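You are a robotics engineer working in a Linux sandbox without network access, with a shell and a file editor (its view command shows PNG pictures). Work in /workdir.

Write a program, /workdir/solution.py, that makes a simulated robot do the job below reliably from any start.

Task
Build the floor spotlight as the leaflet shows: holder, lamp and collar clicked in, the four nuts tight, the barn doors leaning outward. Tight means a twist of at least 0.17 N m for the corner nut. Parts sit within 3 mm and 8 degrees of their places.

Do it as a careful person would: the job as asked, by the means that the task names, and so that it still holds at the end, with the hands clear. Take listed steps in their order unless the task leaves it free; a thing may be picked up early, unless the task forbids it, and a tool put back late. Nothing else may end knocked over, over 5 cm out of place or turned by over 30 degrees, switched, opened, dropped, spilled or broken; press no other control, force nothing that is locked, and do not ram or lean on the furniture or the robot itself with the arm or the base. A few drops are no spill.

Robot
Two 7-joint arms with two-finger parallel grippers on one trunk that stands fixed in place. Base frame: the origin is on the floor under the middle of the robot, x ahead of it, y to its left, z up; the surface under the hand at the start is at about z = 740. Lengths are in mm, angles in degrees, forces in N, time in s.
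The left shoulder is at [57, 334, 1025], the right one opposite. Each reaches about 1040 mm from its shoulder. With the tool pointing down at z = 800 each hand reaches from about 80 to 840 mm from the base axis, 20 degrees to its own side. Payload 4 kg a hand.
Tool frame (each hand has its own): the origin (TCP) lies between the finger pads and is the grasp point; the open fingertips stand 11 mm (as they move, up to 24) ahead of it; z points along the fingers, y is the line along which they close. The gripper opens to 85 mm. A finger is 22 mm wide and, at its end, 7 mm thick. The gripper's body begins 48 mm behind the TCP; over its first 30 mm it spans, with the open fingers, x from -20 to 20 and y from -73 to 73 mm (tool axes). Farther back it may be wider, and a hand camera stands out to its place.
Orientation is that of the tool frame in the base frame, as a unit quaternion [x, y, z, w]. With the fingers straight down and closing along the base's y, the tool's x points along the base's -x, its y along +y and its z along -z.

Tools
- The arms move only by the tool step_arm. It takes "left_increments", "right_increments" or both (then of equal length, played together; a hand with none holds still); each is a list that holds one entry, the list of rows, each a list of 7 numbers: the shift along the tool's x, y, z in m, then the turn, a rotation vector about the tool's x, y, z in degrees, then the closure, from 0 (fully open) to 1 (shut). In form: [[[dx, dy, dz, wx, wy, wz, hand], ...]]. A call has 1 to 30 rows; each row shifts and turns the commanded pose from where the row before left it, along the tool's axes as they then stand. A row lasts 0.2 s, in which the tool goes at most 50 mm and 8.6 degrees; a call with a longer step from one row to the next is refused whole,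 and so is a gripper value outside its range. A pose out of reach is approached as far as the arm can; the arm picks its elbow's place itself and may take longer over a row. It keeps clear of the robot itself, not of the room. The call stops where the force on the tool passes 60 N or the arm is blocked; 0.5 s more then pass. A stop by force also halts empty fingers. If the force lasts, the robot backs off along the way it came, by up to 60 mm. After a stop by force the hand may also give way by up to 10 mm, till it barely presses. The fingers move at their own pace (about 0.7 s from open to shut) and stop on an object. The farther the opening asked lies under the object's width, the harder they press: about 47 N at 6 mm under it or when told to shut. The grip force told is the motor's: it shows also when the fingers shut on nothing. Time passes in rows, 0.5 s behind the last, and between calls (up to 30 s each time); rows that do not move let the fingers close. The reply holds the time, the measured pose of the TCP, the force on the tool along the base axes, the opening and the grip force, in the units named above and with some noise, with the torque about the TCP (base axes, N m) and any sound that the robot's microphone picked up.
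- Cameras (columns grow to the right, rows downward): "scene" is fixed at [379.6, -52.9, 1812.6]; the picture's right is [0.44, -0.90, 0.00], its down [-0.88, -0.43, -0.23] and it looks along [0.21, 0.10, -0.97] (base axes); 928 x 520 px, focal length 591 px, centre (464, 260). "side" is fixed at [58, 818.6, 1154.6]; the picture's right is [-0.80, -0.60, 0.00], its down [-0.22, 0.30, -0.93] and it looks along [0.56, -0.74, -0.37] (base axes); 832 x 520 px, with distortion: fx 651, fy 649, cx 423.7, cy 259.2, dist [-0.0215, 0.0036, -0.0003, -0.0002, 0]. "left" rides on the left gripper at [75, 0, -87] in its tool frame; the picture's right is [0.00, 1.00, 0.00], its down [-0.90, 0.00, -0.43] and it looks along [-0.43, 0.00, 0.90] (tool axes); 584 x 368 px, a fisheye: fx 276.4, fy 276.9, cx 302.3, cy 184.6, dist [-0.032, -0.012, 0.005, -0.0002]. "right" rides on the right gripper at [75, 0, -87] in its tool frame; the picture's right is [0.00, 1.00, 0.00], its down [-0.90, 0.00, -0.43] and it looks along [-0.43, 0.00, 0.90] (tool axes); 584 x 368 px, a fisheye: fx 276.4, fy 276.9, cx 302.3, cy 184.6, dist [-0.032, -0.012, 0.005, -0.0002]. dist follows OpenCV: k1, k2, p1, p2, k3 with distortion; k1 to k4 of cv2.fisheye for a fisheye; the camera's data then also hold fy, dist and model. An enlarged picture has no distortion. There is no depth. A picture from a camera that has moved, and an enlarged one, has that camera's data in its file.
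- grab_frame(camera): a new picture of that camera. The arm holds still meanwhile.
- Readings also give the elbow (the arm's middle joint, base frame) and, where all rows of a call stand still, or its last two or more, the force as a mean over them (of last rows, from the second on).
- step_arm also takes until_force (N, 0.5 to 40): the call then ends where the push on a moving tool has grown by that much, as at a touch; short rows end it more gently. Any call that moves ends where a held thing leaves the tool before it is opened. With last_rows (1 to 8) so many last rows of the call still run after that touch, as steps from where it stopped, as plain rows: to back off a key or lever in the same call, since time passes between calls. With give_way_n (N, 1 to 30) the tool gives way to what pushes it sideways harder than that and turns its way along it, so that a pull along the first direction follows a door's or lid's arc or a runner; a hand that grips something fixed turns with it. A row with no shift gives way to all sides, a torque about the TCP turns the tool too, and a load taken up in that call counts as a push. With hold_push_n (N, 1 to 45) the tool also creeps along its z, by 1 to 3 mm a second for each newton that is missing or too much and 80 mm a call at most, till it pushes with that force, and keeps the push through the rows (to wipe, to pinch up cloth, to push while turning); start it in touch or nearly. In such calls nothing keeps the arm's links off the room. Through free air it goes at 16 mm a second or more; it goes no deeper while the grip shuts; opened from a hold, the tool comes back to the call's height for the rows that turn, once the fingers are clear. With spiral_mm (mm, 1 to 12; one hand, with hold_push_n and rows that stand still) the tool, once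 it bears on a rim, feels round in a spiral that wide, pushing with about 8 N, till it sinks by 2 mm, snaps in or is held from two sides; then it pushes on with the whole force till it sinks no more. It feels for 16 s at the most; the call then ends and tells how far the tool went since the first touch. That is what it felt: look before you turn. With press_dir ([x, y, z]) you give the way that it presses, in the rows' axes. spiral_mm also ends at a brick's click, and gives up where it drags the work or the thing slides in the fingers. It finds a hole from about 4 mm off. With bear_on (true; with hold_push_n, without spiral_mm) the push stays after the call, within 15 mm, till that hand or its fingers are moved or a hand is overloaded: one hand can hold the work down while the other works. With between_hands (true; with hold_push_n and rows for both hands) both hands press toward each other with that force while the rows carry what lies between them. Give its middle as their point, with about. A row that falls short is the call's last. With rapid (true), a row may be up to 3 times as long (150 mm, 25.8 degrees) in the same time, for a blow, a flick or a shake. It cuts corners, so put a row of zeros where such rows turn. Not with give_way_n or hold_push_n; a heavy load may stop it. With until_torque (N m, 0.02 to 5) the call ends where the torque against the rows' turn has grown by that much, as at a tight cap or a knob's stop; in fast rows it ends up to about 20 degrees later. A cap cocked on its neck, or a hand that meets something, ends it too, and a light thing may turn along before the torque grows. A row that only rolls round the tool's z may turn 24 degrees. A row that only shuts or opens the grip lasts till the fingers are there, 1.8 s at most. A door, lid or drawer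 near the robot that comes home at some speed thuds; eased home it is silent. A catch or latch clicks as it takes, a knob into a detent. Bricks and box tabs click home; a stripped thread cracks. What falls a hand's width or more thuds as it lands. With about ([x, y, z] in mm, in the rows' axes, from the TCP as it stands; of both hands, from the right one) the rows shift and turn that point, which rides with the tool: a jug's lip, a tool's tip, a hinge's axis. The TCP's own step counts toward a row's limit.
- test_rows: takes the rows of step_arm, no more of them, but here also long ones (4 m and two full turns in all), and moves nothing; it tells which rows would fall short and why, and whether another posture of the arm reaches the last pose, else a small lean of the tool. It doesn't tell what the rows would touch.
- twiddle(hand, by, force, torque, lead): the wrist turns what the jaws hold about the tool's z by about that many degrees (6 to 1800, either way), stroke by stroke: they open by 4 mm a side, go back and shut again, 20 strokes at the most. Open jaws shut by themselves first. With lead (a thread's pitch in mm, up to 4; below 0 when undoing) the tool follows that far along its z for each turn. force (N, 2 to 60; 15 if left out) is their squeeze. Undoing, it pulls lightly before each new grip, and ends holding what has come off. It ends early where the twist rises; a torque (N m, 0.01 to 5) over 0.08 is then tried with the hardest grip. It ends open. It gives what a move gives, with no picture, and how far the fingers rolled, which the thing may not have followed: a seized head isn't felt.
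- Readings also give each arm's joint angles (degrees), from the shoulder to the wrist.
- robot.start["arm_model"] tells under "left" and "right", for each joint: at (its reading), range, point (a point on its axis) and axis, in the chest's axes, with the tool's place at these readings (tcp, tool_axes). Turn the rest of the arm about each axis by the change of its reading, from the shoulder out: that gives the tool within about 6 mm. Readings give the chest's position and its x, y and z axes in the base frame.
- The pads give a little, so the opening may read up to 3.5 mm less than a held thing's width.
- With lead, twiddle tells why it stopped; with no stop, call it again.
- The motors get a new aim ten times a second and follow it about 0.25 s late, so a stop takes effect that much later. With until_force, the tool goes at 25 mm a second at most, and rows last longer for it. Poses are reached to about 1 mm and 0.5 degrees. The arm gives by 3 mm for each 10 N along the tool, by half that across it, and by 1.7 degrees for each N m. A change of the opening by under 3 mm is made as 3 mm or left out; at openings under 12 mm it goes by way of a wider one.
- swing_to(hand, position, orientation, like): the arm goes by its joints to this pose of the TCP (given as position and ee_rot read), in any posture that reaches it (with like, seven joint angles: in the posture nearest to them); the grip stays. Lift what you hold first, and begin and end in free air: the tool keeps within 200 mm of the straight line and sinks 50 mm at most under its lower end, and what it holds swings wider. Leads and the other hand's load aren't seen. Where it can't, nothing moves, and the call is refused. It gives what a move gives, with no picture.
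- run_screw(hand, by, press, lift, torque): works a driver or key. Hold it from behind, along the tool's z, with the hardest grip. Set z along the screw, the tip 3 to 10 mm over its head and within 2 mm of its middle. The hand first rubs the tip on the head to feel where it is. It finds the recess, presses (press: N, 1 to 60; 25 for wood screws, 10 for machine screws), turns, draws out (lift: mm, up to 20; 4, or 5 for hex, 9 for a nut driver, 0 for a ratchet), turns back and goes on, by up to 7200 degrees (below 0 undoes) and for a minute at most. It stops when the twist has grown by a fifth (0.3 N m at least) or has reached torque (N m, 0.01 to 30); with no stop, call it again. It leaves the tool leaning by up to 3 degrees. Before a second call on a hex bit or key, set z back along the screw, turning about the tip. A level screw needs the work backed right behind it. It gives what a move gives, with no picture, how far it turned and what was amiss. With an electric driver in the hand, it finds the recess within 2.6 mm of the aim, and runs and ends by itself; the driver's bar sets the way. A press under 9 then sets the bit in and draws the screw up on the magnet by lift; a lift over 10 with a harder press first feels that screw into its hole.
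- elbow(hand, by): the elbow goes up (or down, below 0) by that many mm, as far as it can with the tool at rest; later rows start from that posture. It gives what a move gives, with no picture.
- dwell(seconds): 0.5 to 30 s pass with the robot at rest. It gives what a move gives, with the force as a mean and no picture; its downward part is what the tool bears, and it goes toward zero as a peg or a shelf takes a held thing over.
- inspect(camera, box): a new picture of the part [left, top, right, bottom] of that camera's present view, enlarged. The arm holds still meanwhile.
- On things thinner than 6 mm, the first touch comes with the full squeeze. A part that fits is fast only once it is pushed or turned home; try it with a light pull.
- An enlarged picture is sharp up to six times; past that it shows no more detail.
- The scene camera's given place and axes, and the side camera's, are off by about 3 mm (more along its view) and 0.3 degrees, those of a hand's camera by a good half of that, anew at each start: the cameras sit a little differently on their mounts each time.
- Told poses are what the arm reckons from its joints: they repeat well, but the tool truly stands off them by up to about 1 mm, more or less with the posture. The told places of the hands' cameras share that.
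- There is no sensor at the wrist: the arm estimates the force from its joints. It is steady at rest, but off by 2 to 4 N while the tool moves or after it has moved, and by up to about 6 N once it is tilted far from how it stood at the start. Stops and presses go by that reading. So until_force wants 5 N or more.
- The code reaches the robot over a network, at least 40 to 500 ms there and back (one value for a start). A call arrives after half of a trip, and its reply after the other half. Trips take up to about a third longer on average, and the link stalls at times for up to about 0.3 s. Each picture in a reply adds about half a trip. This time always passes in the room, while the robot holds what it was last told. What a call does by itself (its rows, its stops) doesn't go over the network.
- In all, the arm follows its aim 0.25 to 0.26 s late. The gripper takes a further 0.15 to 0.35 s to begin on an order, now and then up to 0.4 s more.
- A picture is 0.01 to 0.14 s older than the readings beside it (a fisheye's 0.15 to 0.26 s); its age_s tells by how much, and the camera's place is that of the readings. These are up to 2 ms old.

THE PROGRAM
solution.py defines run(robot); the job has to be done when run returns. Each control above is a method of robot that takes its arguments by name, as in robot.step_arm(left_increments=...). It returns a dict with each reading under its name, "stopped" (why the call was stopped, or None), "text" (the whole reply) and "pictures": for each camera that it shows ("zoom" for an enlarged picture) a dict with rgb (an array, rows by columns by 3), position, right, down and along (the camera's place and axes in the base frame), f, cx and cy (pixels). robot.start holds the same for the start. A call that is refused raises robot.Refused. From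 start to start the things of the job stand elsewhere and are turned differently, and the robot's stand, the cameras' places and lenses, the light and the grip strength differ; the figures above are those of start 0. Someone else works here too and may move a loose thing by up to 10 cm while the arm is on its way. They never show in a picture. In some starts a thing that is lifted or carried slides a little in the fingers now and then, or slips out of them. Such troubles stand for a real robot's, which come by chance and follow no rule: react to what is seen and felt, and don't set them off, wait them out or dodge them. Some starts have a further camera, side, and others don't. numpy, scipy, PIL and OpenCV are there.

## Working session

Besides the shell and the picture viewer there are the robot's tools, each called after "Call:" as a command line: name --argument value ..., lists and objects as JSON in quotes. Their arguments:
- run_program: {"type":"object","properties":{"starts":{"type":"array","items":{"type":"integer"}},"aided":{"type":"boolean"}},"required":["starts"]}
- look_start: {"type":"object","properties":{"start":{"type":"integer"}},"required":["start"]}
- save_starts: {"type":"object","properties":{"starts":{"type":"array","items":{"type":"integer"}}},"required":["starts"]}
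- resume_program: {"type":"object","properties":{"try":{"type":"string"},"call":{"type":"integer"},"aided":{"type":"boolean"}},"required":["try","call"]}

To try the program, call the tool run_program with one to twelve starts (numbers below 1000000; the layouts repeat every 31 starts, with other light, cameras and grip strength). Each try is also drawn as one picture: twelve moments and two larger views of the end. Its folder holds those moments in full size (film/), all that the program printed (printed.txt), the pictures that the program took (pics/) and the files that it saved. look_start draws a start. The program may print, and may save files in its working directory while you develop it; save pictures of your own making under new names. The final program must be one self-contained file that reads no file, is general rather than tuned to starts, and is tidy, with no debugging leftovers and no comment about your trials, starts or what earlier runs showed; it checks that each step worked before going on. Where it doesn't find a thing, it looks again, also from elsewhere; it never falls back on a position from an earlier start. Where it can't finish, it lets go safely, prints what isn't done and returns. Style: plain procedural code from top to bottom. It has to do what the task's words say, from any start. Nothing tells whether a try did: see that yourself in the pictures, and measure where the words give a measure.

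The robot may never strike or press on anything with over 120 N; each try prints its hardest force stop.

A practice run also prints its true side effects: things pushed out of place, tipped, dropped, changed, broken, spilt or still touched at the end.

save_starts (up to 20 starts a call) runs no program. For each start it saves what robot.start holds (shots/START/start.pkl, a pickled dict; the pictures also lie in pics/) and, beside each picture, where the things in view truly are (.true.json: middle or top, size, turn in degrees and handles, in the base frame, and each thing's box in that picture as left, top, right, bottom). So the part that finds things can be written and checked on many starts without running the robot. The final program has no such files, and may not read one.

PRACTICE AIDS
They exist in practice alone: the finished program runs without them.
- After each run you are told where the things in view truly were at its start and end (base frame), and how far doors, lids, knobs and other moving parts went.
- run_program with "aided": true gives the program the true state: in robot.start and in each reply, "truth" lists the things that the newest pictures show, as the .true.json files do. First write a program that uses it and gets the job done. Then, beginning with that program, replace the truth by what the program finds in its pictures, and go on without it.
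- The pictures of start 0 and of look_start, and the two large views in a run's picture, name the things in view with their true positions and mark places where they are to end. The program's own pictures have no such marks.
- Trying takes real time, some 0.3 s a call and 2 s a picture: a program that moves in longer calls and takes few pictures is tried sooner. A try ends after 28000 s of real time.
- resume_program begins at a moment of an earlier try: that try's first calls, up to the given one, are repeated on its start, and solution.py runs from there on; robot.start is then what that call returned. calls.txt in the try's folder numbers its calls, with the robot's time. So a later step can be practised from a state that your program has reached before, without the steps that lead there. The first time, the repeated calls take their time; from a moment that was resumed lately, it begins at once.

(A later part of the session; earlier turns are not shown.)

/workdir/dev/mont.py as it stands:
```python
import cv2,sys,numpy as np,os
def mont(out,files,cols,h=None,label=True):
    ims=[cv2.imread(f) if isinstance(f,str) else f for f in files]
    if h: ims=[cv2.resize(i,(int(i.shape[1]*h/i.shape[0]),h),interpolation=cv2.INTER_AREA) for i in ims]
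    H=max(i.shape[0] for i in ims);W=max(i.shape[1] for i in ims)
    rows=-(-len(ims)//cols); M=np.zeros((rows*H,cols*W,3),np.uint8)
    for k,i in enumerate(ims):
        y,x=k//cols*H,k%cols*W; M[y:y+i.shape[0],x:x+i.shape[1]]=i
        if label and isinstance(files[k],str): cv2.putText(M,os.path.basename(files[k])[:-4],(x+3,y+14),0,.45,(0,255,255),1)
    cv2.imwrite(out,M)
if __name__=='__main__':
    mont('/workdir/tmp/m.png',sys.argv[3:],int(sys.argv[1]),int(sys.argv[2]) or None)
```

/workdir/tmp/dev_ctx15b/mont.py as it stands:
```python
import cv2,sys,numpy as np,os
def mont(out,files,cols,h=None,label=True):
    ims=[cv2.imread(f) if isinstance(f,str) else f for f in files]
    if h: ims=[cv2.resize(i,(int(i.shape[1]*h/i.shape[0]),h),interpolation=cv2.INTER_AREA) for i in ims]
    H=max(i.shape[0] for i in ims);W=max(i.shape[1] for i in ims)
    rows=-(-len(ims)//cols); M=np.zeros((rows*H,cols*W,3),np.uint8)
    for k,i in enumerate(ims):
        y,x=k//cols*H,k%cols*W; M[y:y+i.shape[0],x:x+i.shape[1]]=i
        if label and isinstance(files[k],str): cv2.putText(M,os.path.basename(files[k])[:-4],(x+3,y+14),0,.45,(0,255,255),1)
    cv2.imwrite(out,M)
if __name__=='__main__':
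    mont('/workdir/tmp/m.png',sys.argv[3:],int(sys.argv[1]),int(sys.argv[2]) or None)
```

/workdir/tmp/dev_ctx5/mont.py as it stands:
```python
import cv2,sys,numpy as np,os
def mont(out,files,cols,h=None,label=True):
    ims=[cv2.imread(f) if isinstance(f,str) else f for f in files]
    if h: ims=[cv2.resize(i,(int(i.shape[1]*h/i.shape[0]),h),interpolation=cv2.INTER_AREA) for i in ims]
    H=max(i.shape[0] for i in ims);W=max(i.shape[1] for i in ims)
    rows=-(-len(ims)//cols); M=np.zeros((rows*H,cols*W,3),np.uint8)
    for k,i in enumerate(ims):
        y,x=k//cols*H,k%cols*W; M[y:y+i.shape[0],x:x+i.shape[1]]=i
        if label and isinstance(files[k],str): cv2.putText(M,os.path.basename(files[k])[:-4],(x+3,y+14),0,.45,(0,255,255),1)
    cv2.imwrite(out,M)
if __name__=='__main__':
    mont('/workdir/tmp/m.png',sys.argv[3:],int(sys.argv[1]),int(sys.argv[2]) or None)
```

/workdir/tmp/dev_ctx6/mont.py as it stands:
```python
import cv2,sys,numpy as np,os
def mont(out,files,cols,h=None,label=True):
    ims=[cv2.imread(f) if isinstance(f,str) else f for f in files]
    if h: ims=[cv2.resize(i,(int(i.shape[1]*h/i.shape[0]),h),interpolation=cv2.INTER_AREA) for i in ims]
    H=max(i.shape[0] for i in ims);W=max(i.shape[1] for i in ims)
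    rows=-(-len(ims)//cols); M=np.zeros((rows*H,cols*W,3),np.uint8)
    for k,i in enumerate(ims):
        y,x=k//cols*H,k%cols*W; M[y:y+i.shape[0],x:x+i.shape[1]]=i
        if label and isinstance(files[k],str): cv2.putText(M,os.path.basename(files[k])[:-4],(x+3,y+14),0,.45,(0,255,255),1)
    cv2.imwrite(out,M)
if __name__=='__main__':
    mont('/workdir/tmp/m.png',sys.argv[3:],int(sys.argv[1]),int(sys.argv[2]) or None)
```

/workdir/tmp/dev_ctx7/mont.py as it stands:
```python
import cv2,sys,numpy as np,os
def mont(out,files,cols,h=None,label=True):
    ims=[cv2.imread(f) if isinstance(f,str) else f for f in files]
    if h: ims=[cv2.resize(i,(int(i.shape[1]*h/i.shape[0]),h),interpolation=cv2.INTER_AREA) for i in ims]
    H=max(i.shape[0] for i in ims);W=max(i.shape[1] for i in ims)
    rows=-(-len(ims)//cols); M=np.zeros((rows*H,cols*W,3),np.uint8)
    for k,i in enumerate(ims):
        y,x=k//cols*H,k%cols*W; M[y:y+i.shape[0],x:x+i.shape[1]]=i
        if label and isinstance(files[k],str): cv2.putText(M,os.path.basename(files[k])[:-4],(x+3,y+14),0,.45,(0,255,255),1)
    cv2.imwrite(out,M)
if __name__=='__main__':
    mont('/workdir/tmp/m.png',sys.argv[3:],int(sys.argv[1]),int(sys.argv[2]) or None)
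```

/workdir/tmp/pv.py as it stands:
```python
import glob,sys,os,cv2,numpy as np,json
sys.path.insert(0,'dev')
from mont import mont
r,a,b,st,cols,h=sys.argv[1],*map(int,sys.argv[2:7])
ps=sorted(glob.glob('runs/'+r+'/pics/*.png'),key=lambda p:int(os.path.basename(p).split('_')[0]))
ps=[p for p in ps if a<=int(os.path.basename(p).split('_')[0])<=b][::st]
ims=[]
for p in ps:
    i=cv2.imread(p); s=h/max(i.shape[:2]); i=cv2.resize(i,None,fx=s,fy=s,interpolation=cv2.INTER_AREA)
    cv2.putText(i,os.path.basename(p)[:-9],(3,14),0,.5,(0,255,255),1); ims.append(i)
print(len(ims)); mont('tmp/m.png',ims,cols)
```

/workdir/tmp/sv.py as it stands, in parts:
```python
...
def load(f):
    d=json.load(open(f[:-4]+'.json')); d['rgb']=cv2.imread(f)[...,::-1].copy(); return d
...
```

```bash
cd /workdir; ls runs/053_start365/film; ls runs/053_start365/pics/*.png | xargs -n1 basename | sort -n | tr '\n' ' '; head -3 runs/053_start365/calls.txt; grep -n dwell runs/053_start365/calls.txt
```

```text
00_0s.png
01_87s.png
02_192s.png
03_303s.png
04_586s.png
05_894s.png
06_1232s.png
07_1686s.png
08_2303s.png
09_2690s.png
10_3142s.png
11_3484s.png
000_left.png 000_right.png 000_scene.png 000_side.png 003_zoom.png 007_zoom.png 010_zoom.png 014_zoom.png 025_zoom.png 026_zoom.png 027_zoom.png 028_zoom.png 029_zoom.png 030_zoom.png 032_zoom.png 033_zoom.png 034_zoom.png 041_zoom.png 047_zoom.png 054_zoom.png 059_zoom.png 061_zoom.png 066_zoom.png 077_zoom.png 091_zoom.png 093_zoom.png 118_zoom.png 123_zoom.png 130_zoom.png 135_zoom.png 137_zoom.png 142_zoom.png 151_zoom.png 156_zoom.png 161_zoom.png 165_zoom.png 171_zoom.png 177_zoom.png 183_zoom.png 196_zoom.png 200_zoom.png 204_zoom.png 211_zoom.png 216_zoom.png 223_zoom.png 227_zoom.png 229_zoom.png 234_zoom.png 240_zoom.png 242_zoom.png 246_zoom.png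 249_zoom.png 257_zoom.png 259_zoom.png 270_zoom.png 272_zoom.png 292_zoom.png 297_zoom.png 304_zoom.png 314_zoom.png 318_zoom.png 323_zoom.png 328_zoom.png 332_zoom.png 336_zoom.png 341_zoom.png 347_zoom.png 353_zoom.png 357_zoom.png 359_zoom.png 364_zoom.png 372_zoom.png 383_zoom.png 388_zoom.png 401_zoom.png 403_zoom.png 407_zoom.png 409_zoom.png 418_zoom.png 421_zoom.png 430_zoom.png 435_zoom.png 449_zoom.png 451_zoom.png 455_zoom.png 457_zoom.png 468_zoom.png 470_zoom.png 479_zoom.png 484_zoom.png 496_zoom.png 498_zoom.png 502_zoom.png 504_zoom.png 514_zoom.png 516_zoom.png 526_zoom.png 531_zoom.png 545_zoom.png 547_zoom.png 551_zoom.png 553_zoom.png 562_zoom.png 565_zoom.png 573_zoom.png 577_zoom.png 581_zoom.png 586_zoom.png 591_zoom.png 598_zoom.png 602_zoom.png 604_zoom.png 608_zoom.png 616_zoom.png 621_zoom.png 625_zoom.png 629_zoom.png 635_zoom.png 640_zoom.png 646_zoom.png 650_zoom.png 652_zoom.png 656_zoom.png 664_zoom.png 670_zoom.png 672_zoom.png 744_zoom.png 746_zoom.png 751_zoom.png 756_zoom.png 762_zoom.png 766_zoom.png 768_zoom.png 772_zoom.png 779_zoom.png 781_zoom.png 785_zoom.png 787_zoom.png 795_zoom.png 797_zoom.png 806_zoom.png 808_zoom.png 875_zoom.png 877_zoom.png 888_zoom.png 893_zoom.png 899_zoom.png 909_zoom.png 913_zoom.png 918_zoom.png 928_zoom.png 933_zoom.png 937_zoom.png 942_zoom.png 947_zoom.png 953_zoom.png 957_zoom.png 959_zoom.png 963_zoom.png 972_zoom.png 981_zoom.png 983_zoom.png 1054_zoom.png 1056_zoom.png 1061_zoom.png 1066_zoom.png 1071_zoom.png 1077_zoom.png 1091_zoom.png 1095_zoom.png 1100_zoom.png 1108_zoom.png 1112_zoom.png 1116_zoom.png 1126_zoom.png 1130_zoom.png 1134_zoom.png 1139_zoom.png 1140_zoom.png 1141_zoom.png 1142_zoom.png 1143_zoom.png 1144_zoom.png 1145_zoom.png 1146_zoom.png 1147_zoom.png 1152_zoom.png 1156_zoom.png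 1160_zoom.png 1165_zoom.png 1169_zoom.png 1173_zoom.png 1178_zoom.png 1182_zoom.png 1186_zoom.png 1191_zoom.png 1196_zoom.png 1201_zoom.png 1212_zoom.png 1216_zoom.png 1220_zoom.png 1230_zoom.png 1234_zoom.png 1238_zoom.png 1243_zoom.png 1247_zoom.png 1251_zoom.png 1256_zoom.png 1261_zoom.png 1266_zoom.png 1271_zoom.png 1275_zoom.png 1279_zoom.png 1290_zoom.png 1294_zoom.png 1298_zoom.png 1307_zoom.png 1311_zoom.png 1316_zoom.png 1322_zoom.png 1327_zoom.png 1332_zoom.png 1337_zoom.png 1341_zoom.png 1345_zoom.png 1355_zoom.png 1359_zoom.png 1364_zoom.png 1369_zoom.png 1373_zoom.png 1377_zoom.png 1382_zoom.png 1387_zoom.png 1392_zoom.png 1398_zoom.png 1402_zoom.png 1406_zoom.png 1411_zoom.png 1415_zoom.png 1419_zoom.png 1424_zoom.png 1428_zoom.png 1432_zoom.png 1437_zoom.png 1441_zoom.png 1445_zoom.png 1451_zoom.png 1455_zoom.png 1459_zoom.png 1464_zoom.png 1468_zoom.png 1472_zoom.png 1478_zoom.png 1483_zoom.png 1487_zoom.png 1495_zoom.png 1499_zoom.png 1503_zoom.png 1509_zoom.png 1510_zoom.png 1511_zoom.png 1512_zoom.png 1513_zoom.png 1514_zoom.png 1515_zoom.png 1516_zoom.png 1517_zoom.png 1523_zoom.png 1527_zoom.png 1531_zoom.png 1536_zoom.png 1540_zoom.png 1544_zoom.png 1549_zoom.png 1553_zoom.png 1557_zoom.png 1562_zoom.png 1566_zoom.png 1571_zoom.png 1581_zoom.png 1585_zoom.png 1590_zoom.png 1599_zoom.png 1604_zoom.png 1608_zoom.png 1613_zoom.png 1617_zoom.png 1621_zoom.png 1626_zoom.png 1631_zoom.png 1636_zoom.png 1641_zoom.png 1645_zoom.png 1649_zoom.png 1659_zoom.png 1663_zoom.png 1667_zoom.png 1676_zoom.png 1680_zoom.png 1685_zoom.png 1691_zoom.png 1697_zoom.png 1702_zoom.png 1707_zoom.png 1711_zoom.png 1715_zoom.png 1725_zoom.png 1729_zoom.png 1734_zoom.png 1739_zoom.png 1743_zoom.png 1747_zoom.png 1752_zoom.png 1757_zoom.png 1762_zoom.png 1767_zoom.png 1771_zoom.png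 1775_zoom.png 1780_zoom.png 1784_zoom.png 1788_zoom.png 1793_zoom.png 1797_zoom.png 1801_zoom.png 1807_zoom.png 1811_zoom.png 1815_zoom.png 1820_zoom.png 1824_zoom.png 1828_zoom.png 1833_zoom.png 1837_zoom.png 1841_zoom.png 1846_zoom.png 1850_zoom.png 1854_zoom.png 1863_zoom.png 1867_zoom.png 1871_zoom.png 1877_zoom.png 1878_zoom.png 1879_zoom.png 1880_zoom.png 1881_zoom.png 1882_zoom.png 1883_zoom.png 1884_zoom.png 1885_zoom.png 1890_zoom.png 1894_zoom.png 1898_zoom.png 1904_zoom.png 1908_zoom.png 1912_zoom.png 1917_zoom.png 1921_zoom.png 1925_zoom.png 1930_zoom.png 1935_zoom.png 1940_zoom.png 1950_zoom.png 1954_zoom.png 1959_zoom.png 1969_zoom.png 1973_zoom.png 1977_zoom.png 1982_zoom.png 1986_zoom.png 1990_zoom.png 1995_zoom.png 2000_zoom.png 2005_zoom.png 2011_zoom.png 2015_zoom.png 2019_zoom.png 2029_zoom.png 2033_zoom.png 2037_zoom.png 2045_zoom.png 2050_zoom.png 2055_zoom.png 2060_zoom.png 2065_zoom.png 2070_zoom.png 2075_zoom.png 2079_zoom.png 2083_zoom.png 2092_zoom.png 2096_zoom.png 2100_zoom.png 2105_zoom.png 2109_zoom.png 2114_zoom.png 2119_zoom.png 2123_zoom.png 2129_zoom.png 2134_zoom.png 2138_zoom.png 2142_zoom.png 2147_zoom.png 2151_zoom.png 2155_zoom.png 2160_zoom.png 2164_zoom.png 2168_zoom.png 2173_zoom.png 2177_zoom.png 2181_zoom.png 2186_zoom.png 2190_zoom.png 2194_zoom.png 2199_zoom.png 2203_zoom.png 2207_zoom.png 2212_zoom.png 2216_zoom.png 2220_zoom.png 2229_zoom.png 2233_zoom.png 2237_zoom.png 1 1.4 s step_arm
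2 2.7 s dwell
3 2.9 s inspect
2:2 2.7 s dwell
5:5 6.1 s dwell
8:8 8.9 s dwell
11:11 12.1 s dwell
33:33 53.3 s dwell
38:38 58.6 s dwell
44:44 66.3 s dwell
48:48 73.6 s dwell
50:50 75.4 s dwell
54:54 82.8 s dwell
63:63 101.3 s dwell
74:74 125.6 s dwell
76:76 127.4 s dwell
96:96 162.5 s dwell
101:101 167.6 s dwell
107:107 176.0 s dwell
111:111 183.3 s dwell
113:113 185.0 s dwell
117:117 191.6 s dwell
125:125 205.0 s dwell
130:130 212.0 s dwell
134:134 215.7 s dwell
138:138 219.2 s dwell
143:143 231.1 s dwell
148:148 238.7 s dwell
154:154 246.3 s dwell
165:165 268.2 s dwell
169:169 272.1 s dwell
173:173 276.1 s dwell
179:179 289.8 s dwell
184:184 297.4 s dwell
190:190 305.7 s dwell
194:194 313.3 s dwell
196:196 315.0 s dwell
200:200 321.6 s dwell
206:206 331.8 s dwell
208:208 333.6 s dwell
212:212 337.1 s dwell
214:214 338.8 s dwell
222:222 351.0 s dwell
224:224 352.7 s dwell
234:234 375.2 s dwell
236:236 377.1 s dwell
254:254 409.1 s dwell
259:259 414.4 s dwell
265:265 422.5 s dwell
269:269 428.2 s dwell
271:271 431.9 s dwell
275:275 437.5 s dwell
279:279 441.5 s dwell
283:283 445.4 s dwell
288:288 451.8 s dwell
292:292 456.1 s dwell
296:296 460.0 s dwell
301:301 467.5 s dwell
306:306 473.8 s dwell
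312:312 482.1 s dwell
316:316 488.6 s dwell
318:318 490.3 s dwell
322:322 496.6 s dwell
330:330 507.9 s dwell
340:340 532.0 s dwell
345:345 538.3 s dwell
357:357 560.2 s dwell
359:359 562.1 s dwell
363:363 567.3 s dwell
365:365 569.1 s dwell
374:374 586.2 s dwell
376:376 587.9 s dwell
385:385 605.2 s dwell
390:390 610.6 s dwell
403:403 631.0 s dwell
405:405 632.9 s dwell
409:409 638.9 s dwell
411:411 640.7 s dwell
421:421 659.2 s dwell
423:423 661.0 s dwell
432:432 679.1 s dwell
437:437 685.3 s dwell
448:448 704.4 s dwell
450:450 706.2 s dwell
454:454 710.9 s dwell
456:456 712.6 s dwell
465:465 729.8 s dwell
467:467 731.6 s dwell
477:477 750.5 s dwell
482:482 755.9 s dwell
495:495 777.9 s dwell
497:497 779.8 s dwell
501:501 783.6 s dwell
503:503 785.4 s dwell
512:512 802.8 s dwell
514:514 804.5 s dwell
522:522 817.7 s dwell
526:526 821.7 s dwell
530:530 825.5 s dwell
535:535 833.8 s dwell
540:540 838.7 s dwell
546:546 847.1 s dwell
550:550 853.6 s dwell
552:552 855.4 s dwell
556:556 859.4 s dwell
564:564 872.3 s dwell
569:569 879.4 s dwell
573:573 883.6 s dwell
577:577 887.6 s dwell
582:582 900.0 s dwell
587:587 907.6 s dwell
593:593 915.7 s dwell
597:597 921.8 s dwell
599:599 923.5 s dwell
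603:603 927.2 s dwell
611:611 938.4 s dwell
616:616 947.3 s dwell
618:618 949.2 s dwell
687:687 1121.6 s dwell
689:689 1123.4 s dwell
694:694 1134.8 s dwell
699:699 1141.5 s dwell
705:705 1149.3 s dwell
709:709 1156.4 s dwell
711:711 1158.1 s dwell
715:715 1161.8 s dwell
721:721 1173.9 s dwell
723:723 1175.8 s dwell
727:727 1180.9 s dwell
729:729 1182.5 s dwell
737:737 1193.5 s dwell
739:739 1195.2 s dwell
748:748 1212.7 s dwell
750:750 1214.4 s dwell
814:814 1376.4 s dwell
816:816 1378.1 s dwell
827:827 1402.8 s dwell
832:832 1409.7 s dwell
838:838 1417.4 s dwell
842:842 1422.9 s dwell
844:844 1426.7 s dwell
848:848 1433.7 s dwell
852:852 1437.5 s dwell
856:856 1441.7 s dwell
866:866 1465.5 s dwell
871:871 1470.2 s dwell
875:875 1473.9 s dwell
880:880 1486.4 s dwell
885:885 1494.3 s dwell
891:891 1502.1 s dwell
895:895 1508.1 s dwell
897:897 1509.8 s dwell
901:901 1513.5 s dwell
909:909 1525.1 s dwell
918:918 1543.1 s dwell
920:920 1544.9 s dwell
989:989 1713.8 s dwell
991:991 1715.5 s dwell
996:996 1726.8 s dwell
1001:1001 1734.1 s dwell
1006:1006 1743.3 s dwell
1012:1012 1751.2 s dwell
1016:1016 1761.1 s dwell
1018:1018 1764.9 s dwell
1025:1025 1780.8 s dwell
1029:1029 1784.9 s dwell
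1034:1034 1790.5 s dwell
1042:1042 1809.2 s dwell
1046:1046 1813.4 s dwell
1050:1050 1817.5 s dwell
1060:1060 1846.9 s dwell
1064:1064 1851.2 s dwell
1068:1068 1855.5 s dwell
1085:1085 1885.5 s dwell
1089:1089 1889.1 s dwell
1093:1093 1892.9 s dwell
1098:1098 1902.4 s dwell
1102:1102 1906.7 s dwell
1106:1106 1910.7 s dwell
1111:1111 1919.0 s dwell
1115:1115 1923.2 s dwell
1119:1119 1927.4 s dwell
1124:1124 1937.5 s dwell
1129:1129 1944.4 s dwell
1134:1134 1951.2 s dwell
1144:1144 1974.1 s dwell
1148:1148 1978.7 s dwell
1152:1152 1982.8 s dwell
1162:1162 2005.9 s dwell
1166:1166 2009.9 s dwell
1170:1170 2013.9 s dwell
1175:1175 2023.3 s dwell
1179:1179 2027.4 s dwell
1183:1183 2031.7 s dwell
1188:1188 2037.8 s dwell
1193:1193 2044.0 s dwell
1198:1198 2050.9 s dwell
1203:1203 2058.3 s dwell
1207:1207 2062.2 s dwell
1211:1211 2066.1 s dwell
1221:1221 2089.7 s dwell
1225:1225 2093.9 s dwell
1229:1229 2098.0 s dwell
1238:1238 2120.3 s dwell
1242:1242 2124.4 s dwell
1247:1247 2131.0 s dwell
1253:1253 2139.5 s dwell
1258:1258 2145.9 s dwell
1263:1263 2152.9 s dwell
1268:1268 2159.9 s dwell
1272:1272 2163.8 s dwell
1276:1276 2167.7 s dwell
1285:1285 2189.3 s dwell
1289:1289 2194.0 s dwell
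1294:1294 2199.8 s dwell
1299:1299 2206.7 s dwell
1303:1303 2210.9 s dwell
1307:1307 2215.8 s dwell
1312:1312 2222.3 s dwell
1317:1317 2229.7 s dwell
1322:1322 2236.8 s dwell
1328:1328 2245.5 s dwell
1332:1332 2249.4 s dwell
1336:1336 2253.2 s dwell
1341:1341 2260.1 s dwell
1345:1345 2265.0 s dwell
1349:1349 2269.8 s dwell
1354:1354 2277.6 s dwell
1358:1358 2281.8 s dwell
1362:1362 2286.6 s dwell
1367:1367 2293.1 s dwell
1371:1371 2297.0 s dwell
1375:1375 2300.7 s dwell
1380:1380 2307.6 s dwell
1384:1384 2312.2 s dwell
1388:1388 2316.2 s dwell
1393:1393 2323.1 s dwell
1397:1397 2328.1 s dwell
1401:1401 2333.0 s dwell
1407:1407 2342.1 s dwell
1412:1412 2347.9 s dwell
1416:1416 2352.1 s dwell
1424:1424 2382.7 s dwell
1428:1428 2386.8 s dwell
1432:1432 2390.9 s dwell
1434:1434 2405.8 s dwell
1451:1451 2425.8 s dwell
1455:1455 2429.5 s dwell
1459:1459 2433.3 s dwell
1464:1464 2443.7 s dwell
1468:1468 2447.9 s dwell
1472:1472 2452.0 s dwell
1477:1477 2460.9 s dwell
1481:1481 2465.1 s dwell
1485:1485 2469.2 s dwell
1490:1490 2480.8 s dwell
1494:1494 2484.9 s dwell
1499:1499 2491.8 s dwell
1509:1509 2516.4 s dwell
1513:1513 2520.4 s dwell
1518:1518 2525.9 s dwell
1527:1527 2549.2 s dwell
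1531:1531 2554.1 s dwell
1535:1535 2558.1 s dwell
1540:1540 2568.4 s dwell
1544:1544 2572.7 s dwell
1548:1548 2576.9 s dwell
1553:1553 2583.0 s dwell
1558:1558 2589.1 s dwell
1563:1563 2595.2 s dwell
1568:1568 2602.2 s dwell
1572:1572 2606.1 s dwell
1576:1576 2610.0 s dwell
1586:1586 2635.0 s dwell
1590:1590 2639.7 s dwell
1594:1594 2644.4 s dwell
1603:1603 2666.8 s dwell
1607:1607 2671.0 s dwell
1612:1612 2677.1 s dwell
1618:1618 2685.6 s dwell
1623:1623 2691.4 s dwell
1628:1628 2698.6 s dwell
1633:1633 2705.6 s dwell
1637:1637 2709.5 s dwell
1641:1641 2713.4 s dwell
1651:1651 2734.8 s dwell
1655:1655 2738.6 s dwell
1660:1660 2744.8 s dwell
1665:1665 2751.4 s dwell
1669:1669 2756.3 s dwell
1673:1673 2761.2 s dwell
1678:1678 2767.6 s dwell
1683:1683 2774.0 s dwell
1688:1688 2781.3 s dwell
1693:1693 2788.5 s dwell
1697:1697 2792.2 s dwell
1701:1701 2796.1 s dwell
1706:1706 2803.1 s dwell
1710:1710 2807.9 s dwell
1714:1714 2812.6 s dwell
1719:1719 2819.5 s dwell
1723:1723 2823.6 s dwell
1727:1727 2827.6 s dwell
1732:1732 2834.1 s dwell
1736:1736 2837.8 s dwell
1740:1740 2842.3 s dwell
1745:1745 2850.0 s dwell
1749:1749 2854.0 s dwell
1753:1753 2857.9 s dwell
1758:1758 2864.0 s dwell
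1762:1762 2868.4 s dwell
1766:1766 2872.8 s dwell
1771:1771 2880.8 s dwell
1775:1775 2884.9 s dwell
1779:1779 2889.0 s dwell
1788:1788 2919.8 s dwell
1792:1792 2923.9 s dwell
1796:1796 2927.9 s dwell
1798:1798 2942.7 s dwell
1815:1815 2964.0 s dwell
1819:1819 2968.0 s dwell
1823:1823 2971.9 s dwell
1828:1828 2982.0 s dwell
1832:1832 2986.0 s dwell
1836:1836 2990.0 s dwell
1841:1841 2999.0 s dwell
1845:1845 3003.8 s dwell
1849:1849 3008.7 s dwell
1854:1854 3019.4 s dwell
1859:1859 3025.4 s dwell
1864:1864 3031.7 s dwell
1874:1874 3055.0 s dwell
1878:1878 3059.2 s dwell
1883:1883 3064.9 s dwell
1893:1893 3090.1 s dwell
1897:1897 3094.2 s dwell
1901:1901 3098.5 s dwell
1906:1906 3107.7 s dwell
1910:1910 3112.0 s dwell
1914:1914 3116.1 s dwell
1919:1919 3122.3 s dwell
1924:1924 3129.2 s dwell
1929:1929 3136.0 s dwell
1934:1934 3143.6 s dwell
1938:1938 3147.3 s dwell
1942:1942 3151.4 s dwell
1952:1952 3174.9 s dwell
1956:1956 3179.2 s dwell
1960:1960 3183.2 s dwell
1968:1968 3204.9 s dwell
1973:1973 3210.5 s dwell
1978:1978 3216.4 s dwell
1983:1983 3222.8 s dwell
1988:1988 3229.5 s dwell
1993:1993 3236.4 s dwell
1998:1998 3244.1 s dwell
2002:2002 3248.1 s dwell
2006:2006 3251.9 s dwell
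2015:2015 3271.7 s dwell
2019:2019 3275.8 s dwell
2023:2023 3279.7 s dwell
2028:2028 3286.3 s dwell
2032:2032 3290.5 s dwell
2037:2037 3296.2 s dwell
2042:2042 3302.5 s dwell
2046:2046 3307.7 s dwell
2051:2051 3314.7 s dwell
2056:2056 3321.7 s dwell
2060:2060 3325.5 s dwell
2064:2064 3329.2 s dwell
2069:2069 3336.3 s dwell
2073:2073 3341.1 s dwell
2077:2077 3345.1 s dwell
2082:2082 3352.7 s dwell
2086:2086 3357.5 s dwell
2090:2090 3362.2 s dwell
2095:2095 3369.0 s dwell
2099:2099 3372.8 s dwell
2103:2103 3376.5 s dwell
2108:2108 3383.4 s dwell
2112:2112 3388.1 s dwell
2116:2116 3392.1 s dwell
2121:2121 3398.3 s dwell
2125:2125 3402.6 s dwell
2129:2129 3407.6 s dwell
2134:2134 3416.5 s dwell
2138:2138 3420.6 s dwell
2142:2142 3424.7 s dwell
2151:2151 3454.6 s dwell
2155:2155 3458.6 s dwell
2159:2159 3462.7 s dwell
```

View /workdir/runs/053_start365/film.png

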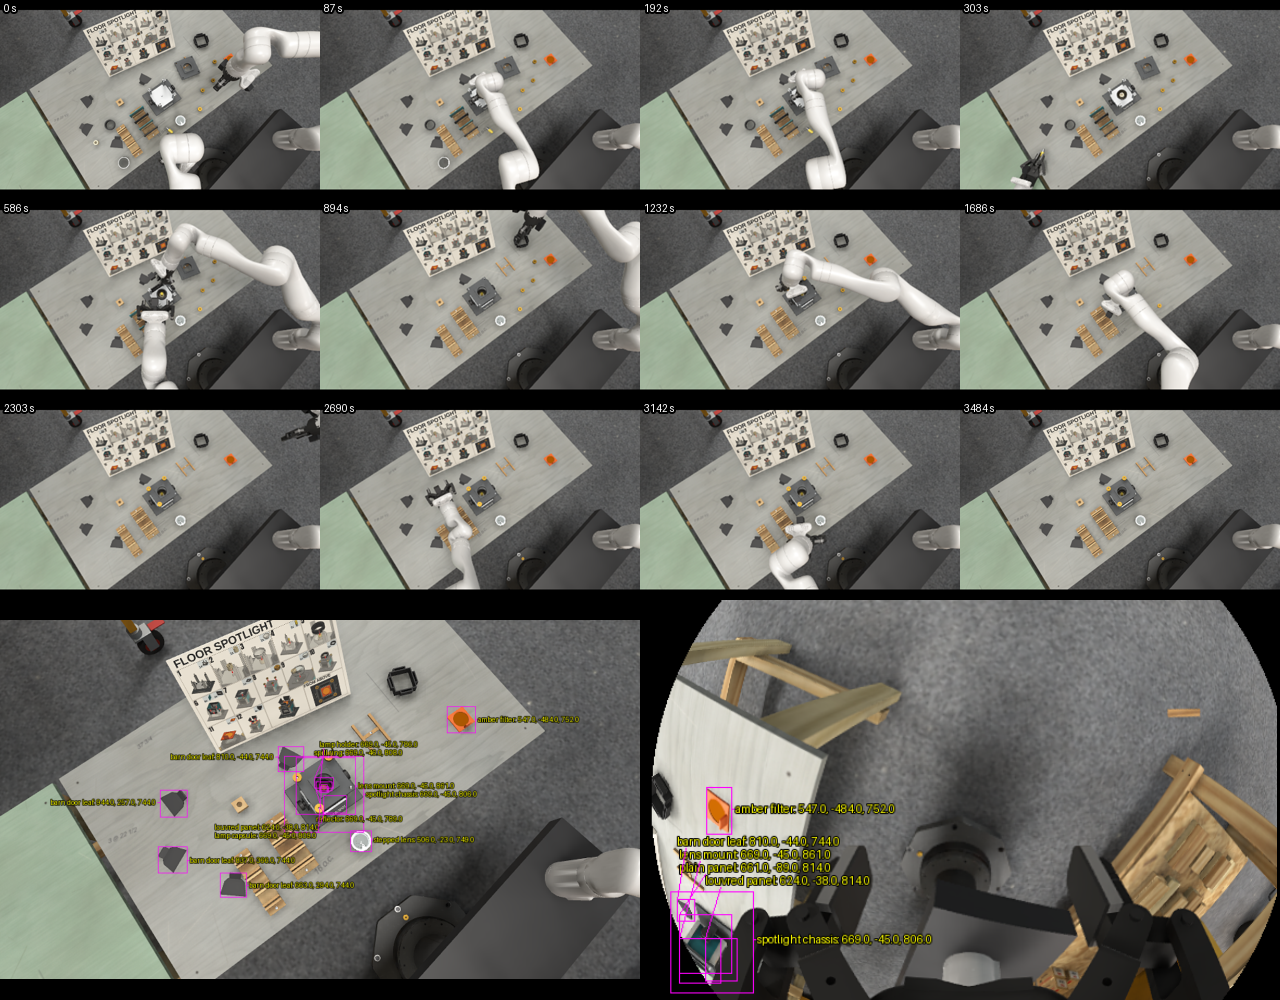

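```bash
cd /workdir; python3 tmp/pv.py 053_start365 1055 1135 1 5 300; python3 - <<'E'
import json,glob,os
for n in (1056,1061,1066,1071,1077,1091,1095,1100):
    d=json.load(open('/workdir/runs/053_start365/pics/%d_zoom.json'%n)); print(n,{k:d[k] for k in d if k in('position','along')})
E
sed -n 990,1026p runs/053_start365/calls.txt
```

```text
14
1056 {'position': [686.8, 55.1, 1005.1], 'along': [-0.3368, -0.2667, -0.9031]}
1061 {'position': [488.6, -120.4, 967.2], 'along': [-0.0027, -0.0771, -0.9971]}
1066 {'position': [499.8, -162.8, 969.8], 'along': [-0.1034, 0.0796, -0.9914]}
1071 {'position': [491.4, -156.2, 904.2], 'along': [-0.0138, -0.081, -0.9966]}
1077 {'position': [490.4, -170.5, 917.5], 'along': [-0.0111, -0.0843, -0.9964]}
1091 {'position': [526.1, 129.2, 1103.7], 'along': [-0.0877, -0.3381, -0.9371]}
1095 {'position': [456.9, -30.2, 1087.7], 'along': [0.1203, 0.0877, -0.9889]}
1100 {'position': [629.7, -7.7, 1104.5], 'along': [-0.3459, 0.0081, -0.9383]}
990 1714.0 s inspect
991 1715.5 s dwell
992 1715.8 s inspect
993 1719.4 s step_arm
994 1719.7 s test_rows
995 1725.5 s step_arm
996 1726.8 s dwell
997 1727.1 s inspect
998 1729.6 s step_arm
999 1729.9 s test_rows
1000 1732.9 s step_arm
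1001 1734.1 s dwell
1002 1734.4 s inspect
1003 1738.0 s step_arm
1004 1738.3 s test_rows
1005 1742.0 s step_arm
1006 1743.3 s dwell
1007 1743.5 s inspect
1008 1744.8 s step_arm
1009 1746.6 s step_arm
1010 1748.2 s step_arm
1011 1749.9 s step_arm
1012 1751.2 s dwell
1013 1751.4 s inspect
1014 1753.0 s test_rows
1015 1758.4 s step_arm
1016 1761.1 s dwell
1017 1762.1 s step_arm
1018 1764.9 s dwell
1019 1765.2 s test_rows
1020 1770.1 s step_arm
1021 1771.7 s elbow
1022 1773.3 s step_arm
1023 1773.5 s test_rows
1024 1779.5 s step_arm
1025 1780.8 s dwell
1026 1781.1 s inspect
```

View /workdir/tmp/m.png

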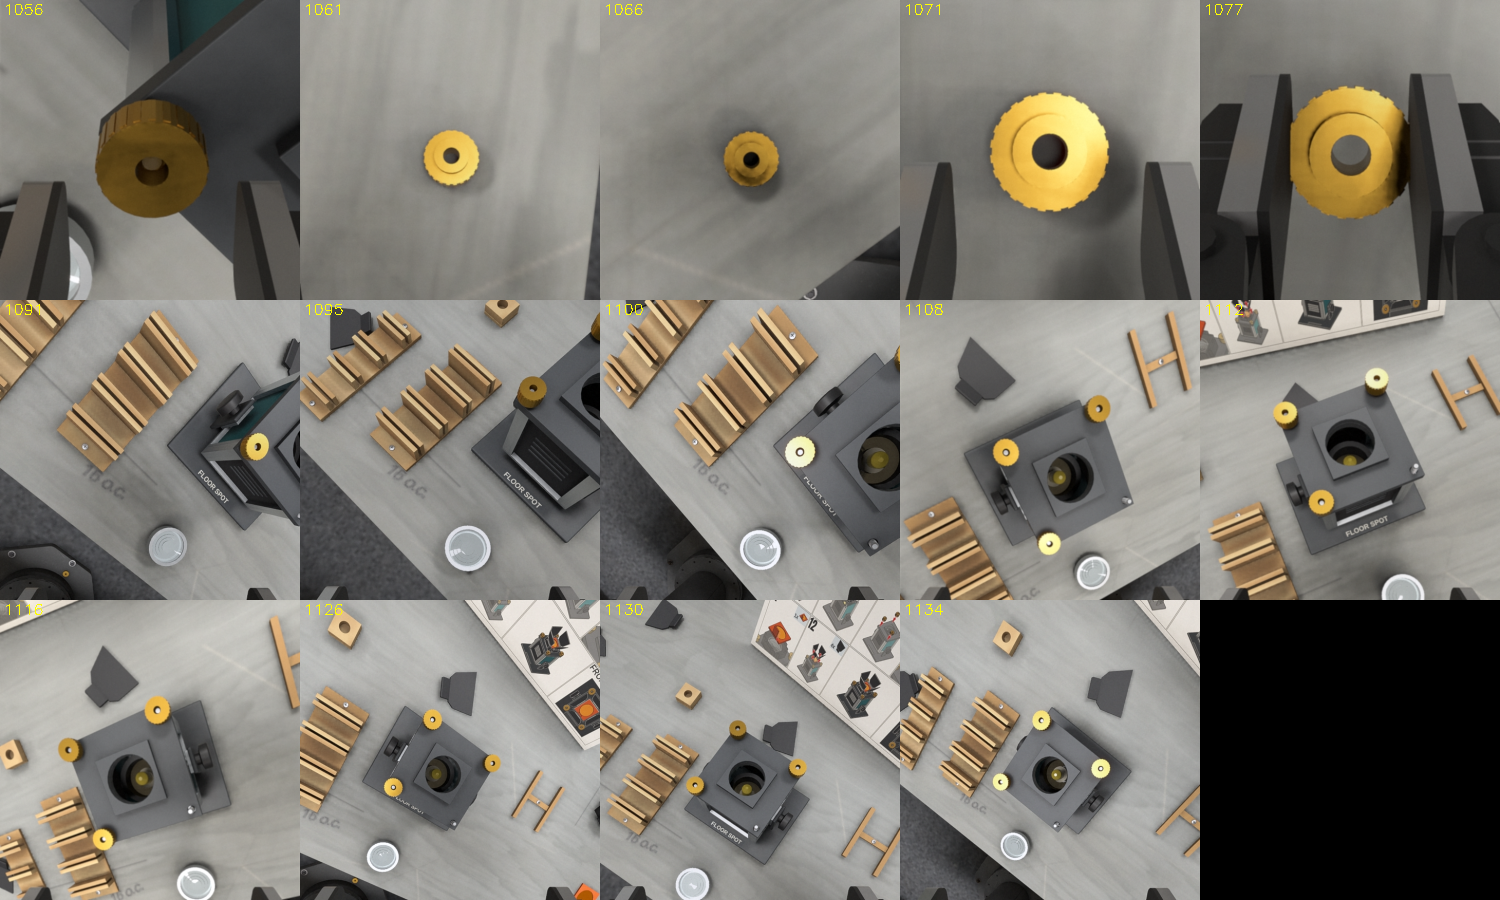

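```bash
cd /workdir; cat dev/p7_move.py
```

```text
# ---------------------------------------------------------------- moving through free air

CRAMPED = 100


class Trouble(Exception):
    """An action did not go as planned."""


def held_by(hand):
    return state["hold"] if state["hold"] and state["hold"]["hand"] == hand else None


def arm_points(hand):
    """Points on a hand and its forearm."""
    forearm = np.linspace(carry(tool(hand), -WRIST_TO_TCP * Z), reading(hand, "elbow"), 8)
    return np.vstack([carry(tool(hand), hand_points(hand_boxes(0, 85), 4)),
                      *(forearm + 55 * way for way in (X, Y, Z, -X, -Y, -Z))])


def raised(hand, pose, height):
    """The pose lifted to the height, and drawn toward the shoulder as far as the reach demands."""
    inward = unit((state["shoulder"][hand] - pose[:3, 3]) * (1, 1, 0))
    poses = np.array([shift(*(inward * pull + Z * max(0, height - pose[2, 3]))) @ pose for pull in range(0, 200, 15)])
    reached = np.isfinite(strain(hand, poses))
    return poses[reached.argmax()] if reached.any() else None


def aloft(hand, pose):
    """The pose lifted well above all that stands on the table, or as high as the arm can."""
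    return next((high for height in (1100, 1050, 1000) if (high := raised(hand, pose, height)) is not None), pose)


def gaps_at(hand, poses, points):
    """The room that the hand, its load and its forearm have at each of the poses."""
    width, hold = float(reading(hand, "grip_width")), held_by(hand)
    boxes = hand_boxes(width, width)
    if hold:
        load = carry(inv(hold["grip"]["frame"]), SHAPES[hold["thing"]["kind"]]["points"])
        load = np.vstack([load, load * (1, -1, 1)])
        boxes = np.vstack([boxes, np.float32([(load.min(0), load.max(0))])])
    corners, tall = hand_points(boxes, 2), points[points[:, 2] > TABLE + 60]
    for pose in poses:
        yield min(room(pose, boxes, points), carry(pose, corners)[:, 2].min() - TABLE - 25, arm_room(hand, pose, tall))


def hazard(hand, path, points):
    """By how much the hand and its load lack room along the path. They may have less near its ends."""
    path = path[:1] + through(path, 24)
    gaps = np.array(list(gaps_at(hand, path, points)))
    gone = np.cumsum([0] + [46 * rows_between(a, shift(z=0.7 * (a - b)[2, 3]) @ b) for a, b in zip(path, path[1:])])
    wanted = np.minimum(20, np.minimum(gaps[0] - 1 + gone / 5, gaps[-1] - 1 + (gone[-1] - gone) / 5))
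    return float((np.clip(wanted - gaps, 0, None) ** 2).sum())


def low_way(hand, start, goal, points):
    """The way, if any, that keeps a load close above the table and the things on it, so that it has not far to fall."""
    poses, heights = [start] + arc(hand, start, goal), []
    for pose in poses:
        column = np.array([placed(pose, (*pose[:2, 3], height)) for height in np.arange(TABLE + 70, 1100, 6)])
        column = column[np.isfinite(strain(hand, column))]
        clear = (high[2, 3] for high, gap in zip(column, gaps_at(hand, column, points)) if gap > 21)
        heights.append(next(clear, np.inf))
    if max(heights) == np.inf:
        return None
    heights = ndimage.maximum_filter1d(ndimage.grey_closing(heights, 3), 3)
    poses = [placed(pose, (*pose[:2, 3], height)) for pose, height in zip(poses, heights)]
    return through([start, *poses, goal], 36)


def ways_between(hand, start, goal, points):
    """Ever higher ways from the start to the goal, and then ways that bend toward the arm's own side."""
    if rows_between(start, goal) < 4:
        yield straight(start, goal, 25)
    far, low = norm((goal - start)[:2, 3]) > 50, min(start[2, 3], goal[2, 3]) < TABLE + 215
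    if held_by(hand) and far and low and (path := low_way(hand, start, goal, points)):
        yield path
    for height in range(int(min(start[2, 3], goal[2, 3])), 1150, 30):
        for back in (0, 80):
            first, last = (raised(hand, pose @ shift(z=-back), height) for pose in (start, goal))
            if first is not None and last is not None:
                yield straight(start, first, 30) + [first] + arc(hand, first, last) + [last] + straight(last, goal, 30)
    path = arc(hand, start, goal)
    yield path
    inward = unit((state["shoulder"][hand] - path[len(path) // 2][:3, 3]) * (1, 1, 0))
    bulge = np.minimum(1.6 * np.sin(np.linspace(0, np.pi, len(path) + 1)[1:]), 1)
    for aside in (length * way for length in (70, 140) for way in (inward, SIDE[hand] * Y, -X)):
        bent = [shift(*aside * part) @ pose for pose, part in zip(path, bulge)]
        if np.isfinite(strain(hand, np.array(bent))).all():
            yield through([start] + bent, 46)


def way_to(hand, goal):
    """The lowest way to the goal that is clear of the things and of the other arm, or the nearest to that,
    and the room that it lacks."""
    start, without = state["aim"][hand], [state["hold"]["thing"]] if held_by(hand) else []
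    points = np.float32(np.vstack([obstacles(start[:3, 3], without),
                                   obstacles(goal[:3, 3], without), arm_points(other_than(hand))]))
    least, best = np.inf, None
    for path in ways_between(hand, start, goal, points):
        lack = hazard(hand, [start] + path, points)
        if lack < least - 4:
            least, best = lack, path
        if least < 4:
            break
    return best, least


def go_to(hand, goal):
    """Follows the way to the goal, if the arm can do so from the posture that it has. Tells whether it can.
    Where room is lacking, the hand goes slowly and stops at a touch."""
    path, lack = way_to(hand, goal)
    if not can_follow(hand, path):
        return False
    if reason := follow(hand, path, **({"until_force": 15} if lack > CRAMPED else {}))["stopped"]:
        state["astray"] = "left the tool" not in reason
        raise Trouble("the arm was stopped on its way" if state["astray"] else "the part has slipped out")
    return True


def travel(hand, goal):
    """Takes the hand to the goal. Where the arm needs another posture for that, it takes it high above the table."""
    if held_by(hand):
        state["hold"]["came from"] = tool(hand)[:3, 3]
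    if not go_to(hand, goal):
        first, last = (aloft(hand, pose) for pose in (state["aim"][hand], goal))
        if not go_to(hand, first):
            line(hand, first, 30)
        for joints in np.linspace(joints_for(hand, first), joints_for(hand, last), 2 + state["troubles"] % 3)[1:]:
            swing_to(hand, pose_for(hand, joints))
        go_to(hand, goal)
    if rows_between(tool(hand), goal, 15) > 1:
        raise Trouble("the arm does not get there")
    raise_elbow(hand)
    if rows_between(tool(hand), goal, 2) > 1:
        line(hand, goal)
    carry_along()


def carry_along():
    if state["hold"]:
        state["hold"]["thing"]["pose"] = tool(state["hold"]["hand"]) @ inv(state["hold"]["grip"]["frame"])


def parking(hand):
    """A pose out of the scene camera's view and out of the other arm's way."""
    return shift(197, 706 * SIDE[hand], 960) @ turn_z(180 + 70 * SIDE[hand]) @ DOWN


def parked(hand):
    return rows_between(tool(hand), parking(hand)) <= 1


def park(hand):
    """Parks the arm, its joints bent as the plans take them. An empty arm that is in its way goes first."""
    pose, other = parking(hand), other_than(hand)
    if not parked(hand):
        if not parked(other) and not held_by(other) and way_to(hand, pose)[1] > way_to(other, parking(other))[1] + 4:
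            park(other)
        travel(hand, pose)
        if reading(hand, "joint angles")[[1, 5]].min() < 0:
            swing_to(hand, pose)
        call("elbow", hand=hand, by=200)
        state["aim"][hand] = tool(hand)


def viewpoint(hand, pose, back=100):
    """A pose from which the hand sees what it is to grip at the given one."""
    for distance in range(back, 20, -15):
        view = raised(hand, pose @ shift(z=-distance), TABLE + 95)
        if view is not None:
            return view
    return pose @ shift(z=-30)


def vantage(point, distance):
    """The cost of seeing the point from above, the best hand for that, and three poses for it, not in one line."""
    points, best = obstacles(point), (np.inf, None, None)
    for hand in HANDS:
        outward = shift(*point) @ turn_z(heading(point - state["shoulder"][hand]))
        for lean in range(-10, 61, 10):
            for third, extra in ((min(lean + 24, 65), max(0, lean - 41) / 10), (lean - 22, 0.5), (lean + 10, 2)):
                for spin, nearness in ((180, 1), (135, 1), (225, 1), (180, 0.7), (180, 1.4)):
                    stance = turn_z(spin) @ DOWN @ shift(z=-distance / nearness)
                    poses = np.array([outward @ turn_y(-pitch) @ turn_x(roll) @ stance
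                                      for pitch, roll in ((lean, -14), (third, 0), (lean, 14))])
                    cost = strain(hand, poses).max() + extra
                    cost += abs(lean - 10) / 20 + abs(spin - 180) / 200 + 5 * abs(nearness - 1)
                    if cost < best[0] and all(room(pose, hand_boxes(0, 85), points) > 20
                                              and arm_room(hand, pose, points) > 10
                                              and over_table(pose, {"width": 85}) > 15 for pose in poses):
                        best = cost, hand, poses
    return best


def witness_poses(hand, thing, drop):
    """Yields two poses from which the free hand sees the part in the other hand from different sides, leaving that room
    to go down by drop. Each has a clear way to it from where the hand is by then."""
    centre, blockers, arm = centre_of(thing), blockers_of(thing), arm_points(other_than(hand))
    points = np.float32(np.vstack([obstacles(centre, [thing]), arm, arm - Z * drop / 2, arm - Z * drop]))
    marks = carry(thing["pose"], SHAPES[thing["kind"]]["skin"][:24])
    poses = np.array([shift(*centre) @ turn_z(yaw) @ turn_y(-lean) @ turn_z(spin) @ DOWN @ shift(z=-distance)
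                      for yaw in range(0, 360, 15) for lean in (50, 65, 80)
                      for spin in (180, 135, 225) for distance in (170, 240)])
    views, boxes = [], hand_boxes(0, 85) * np.float32((1.15, 1.15, 1))
    for pose, cost in zip(poses, strain(hand, poses)):
        if cost < 1 and room(pose, boxes, points) > 24 and arm_room(hand, pose, points) > 40:
            eye = (pose @ state["lenses"][hand]["mount"])[:3, 3]
            unseen = np.any([hidden(carry(inv(other), eye), carry(inv(other), marks), shape)
                             for shape, other in blockers], 0).mean()
            edgewise = max(0, 0.45 - facing(thing, eye))
            cost += 4 * unseen + 8 * edgewise + norm(eye - centre) / 250 + SIDE[hand] * pose[1, 2] / 2
            views.append((cost, unit(eye - centre), pose))
    if not views:
        return
    costs, rays, poses = map(np.array, zip(*views))
    joints = joints_for(hand, poses)
    parallax = norm(np.cross(rays[:, None], rays))
    pairs = costs[:, None] + costs + 1 / (parallax + 0.02) + norm(joints[:, None] - joints) / 120
    ranks = pairs.min(1) - costs / 1000
    for _ in range(2):
        for at in np.argsort(ranks)[:12]:
            if way_to(hand, poses[at])[1] < CRAMPED:
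                yield poses[at]
                ranks = pairs[at]
                break


def press(hand, poses, force, **options):
    """Plays the poses while the hand presses straight down with that force."""
    return follow(hand, poses, hold_push_n=float(force), press_dir=(-tool(hand)[2, :3]).tolist(), **options)


def relieve(hand):
    """Raises the hand till it no longer presses down."""
    for _ in range(4):
        if reading(hand, "ft_force")[2] > 4:
            line(hand, shift(z=0.6 * reading(hand, "ft_force")[2]) @ state["aim"][hand])
```

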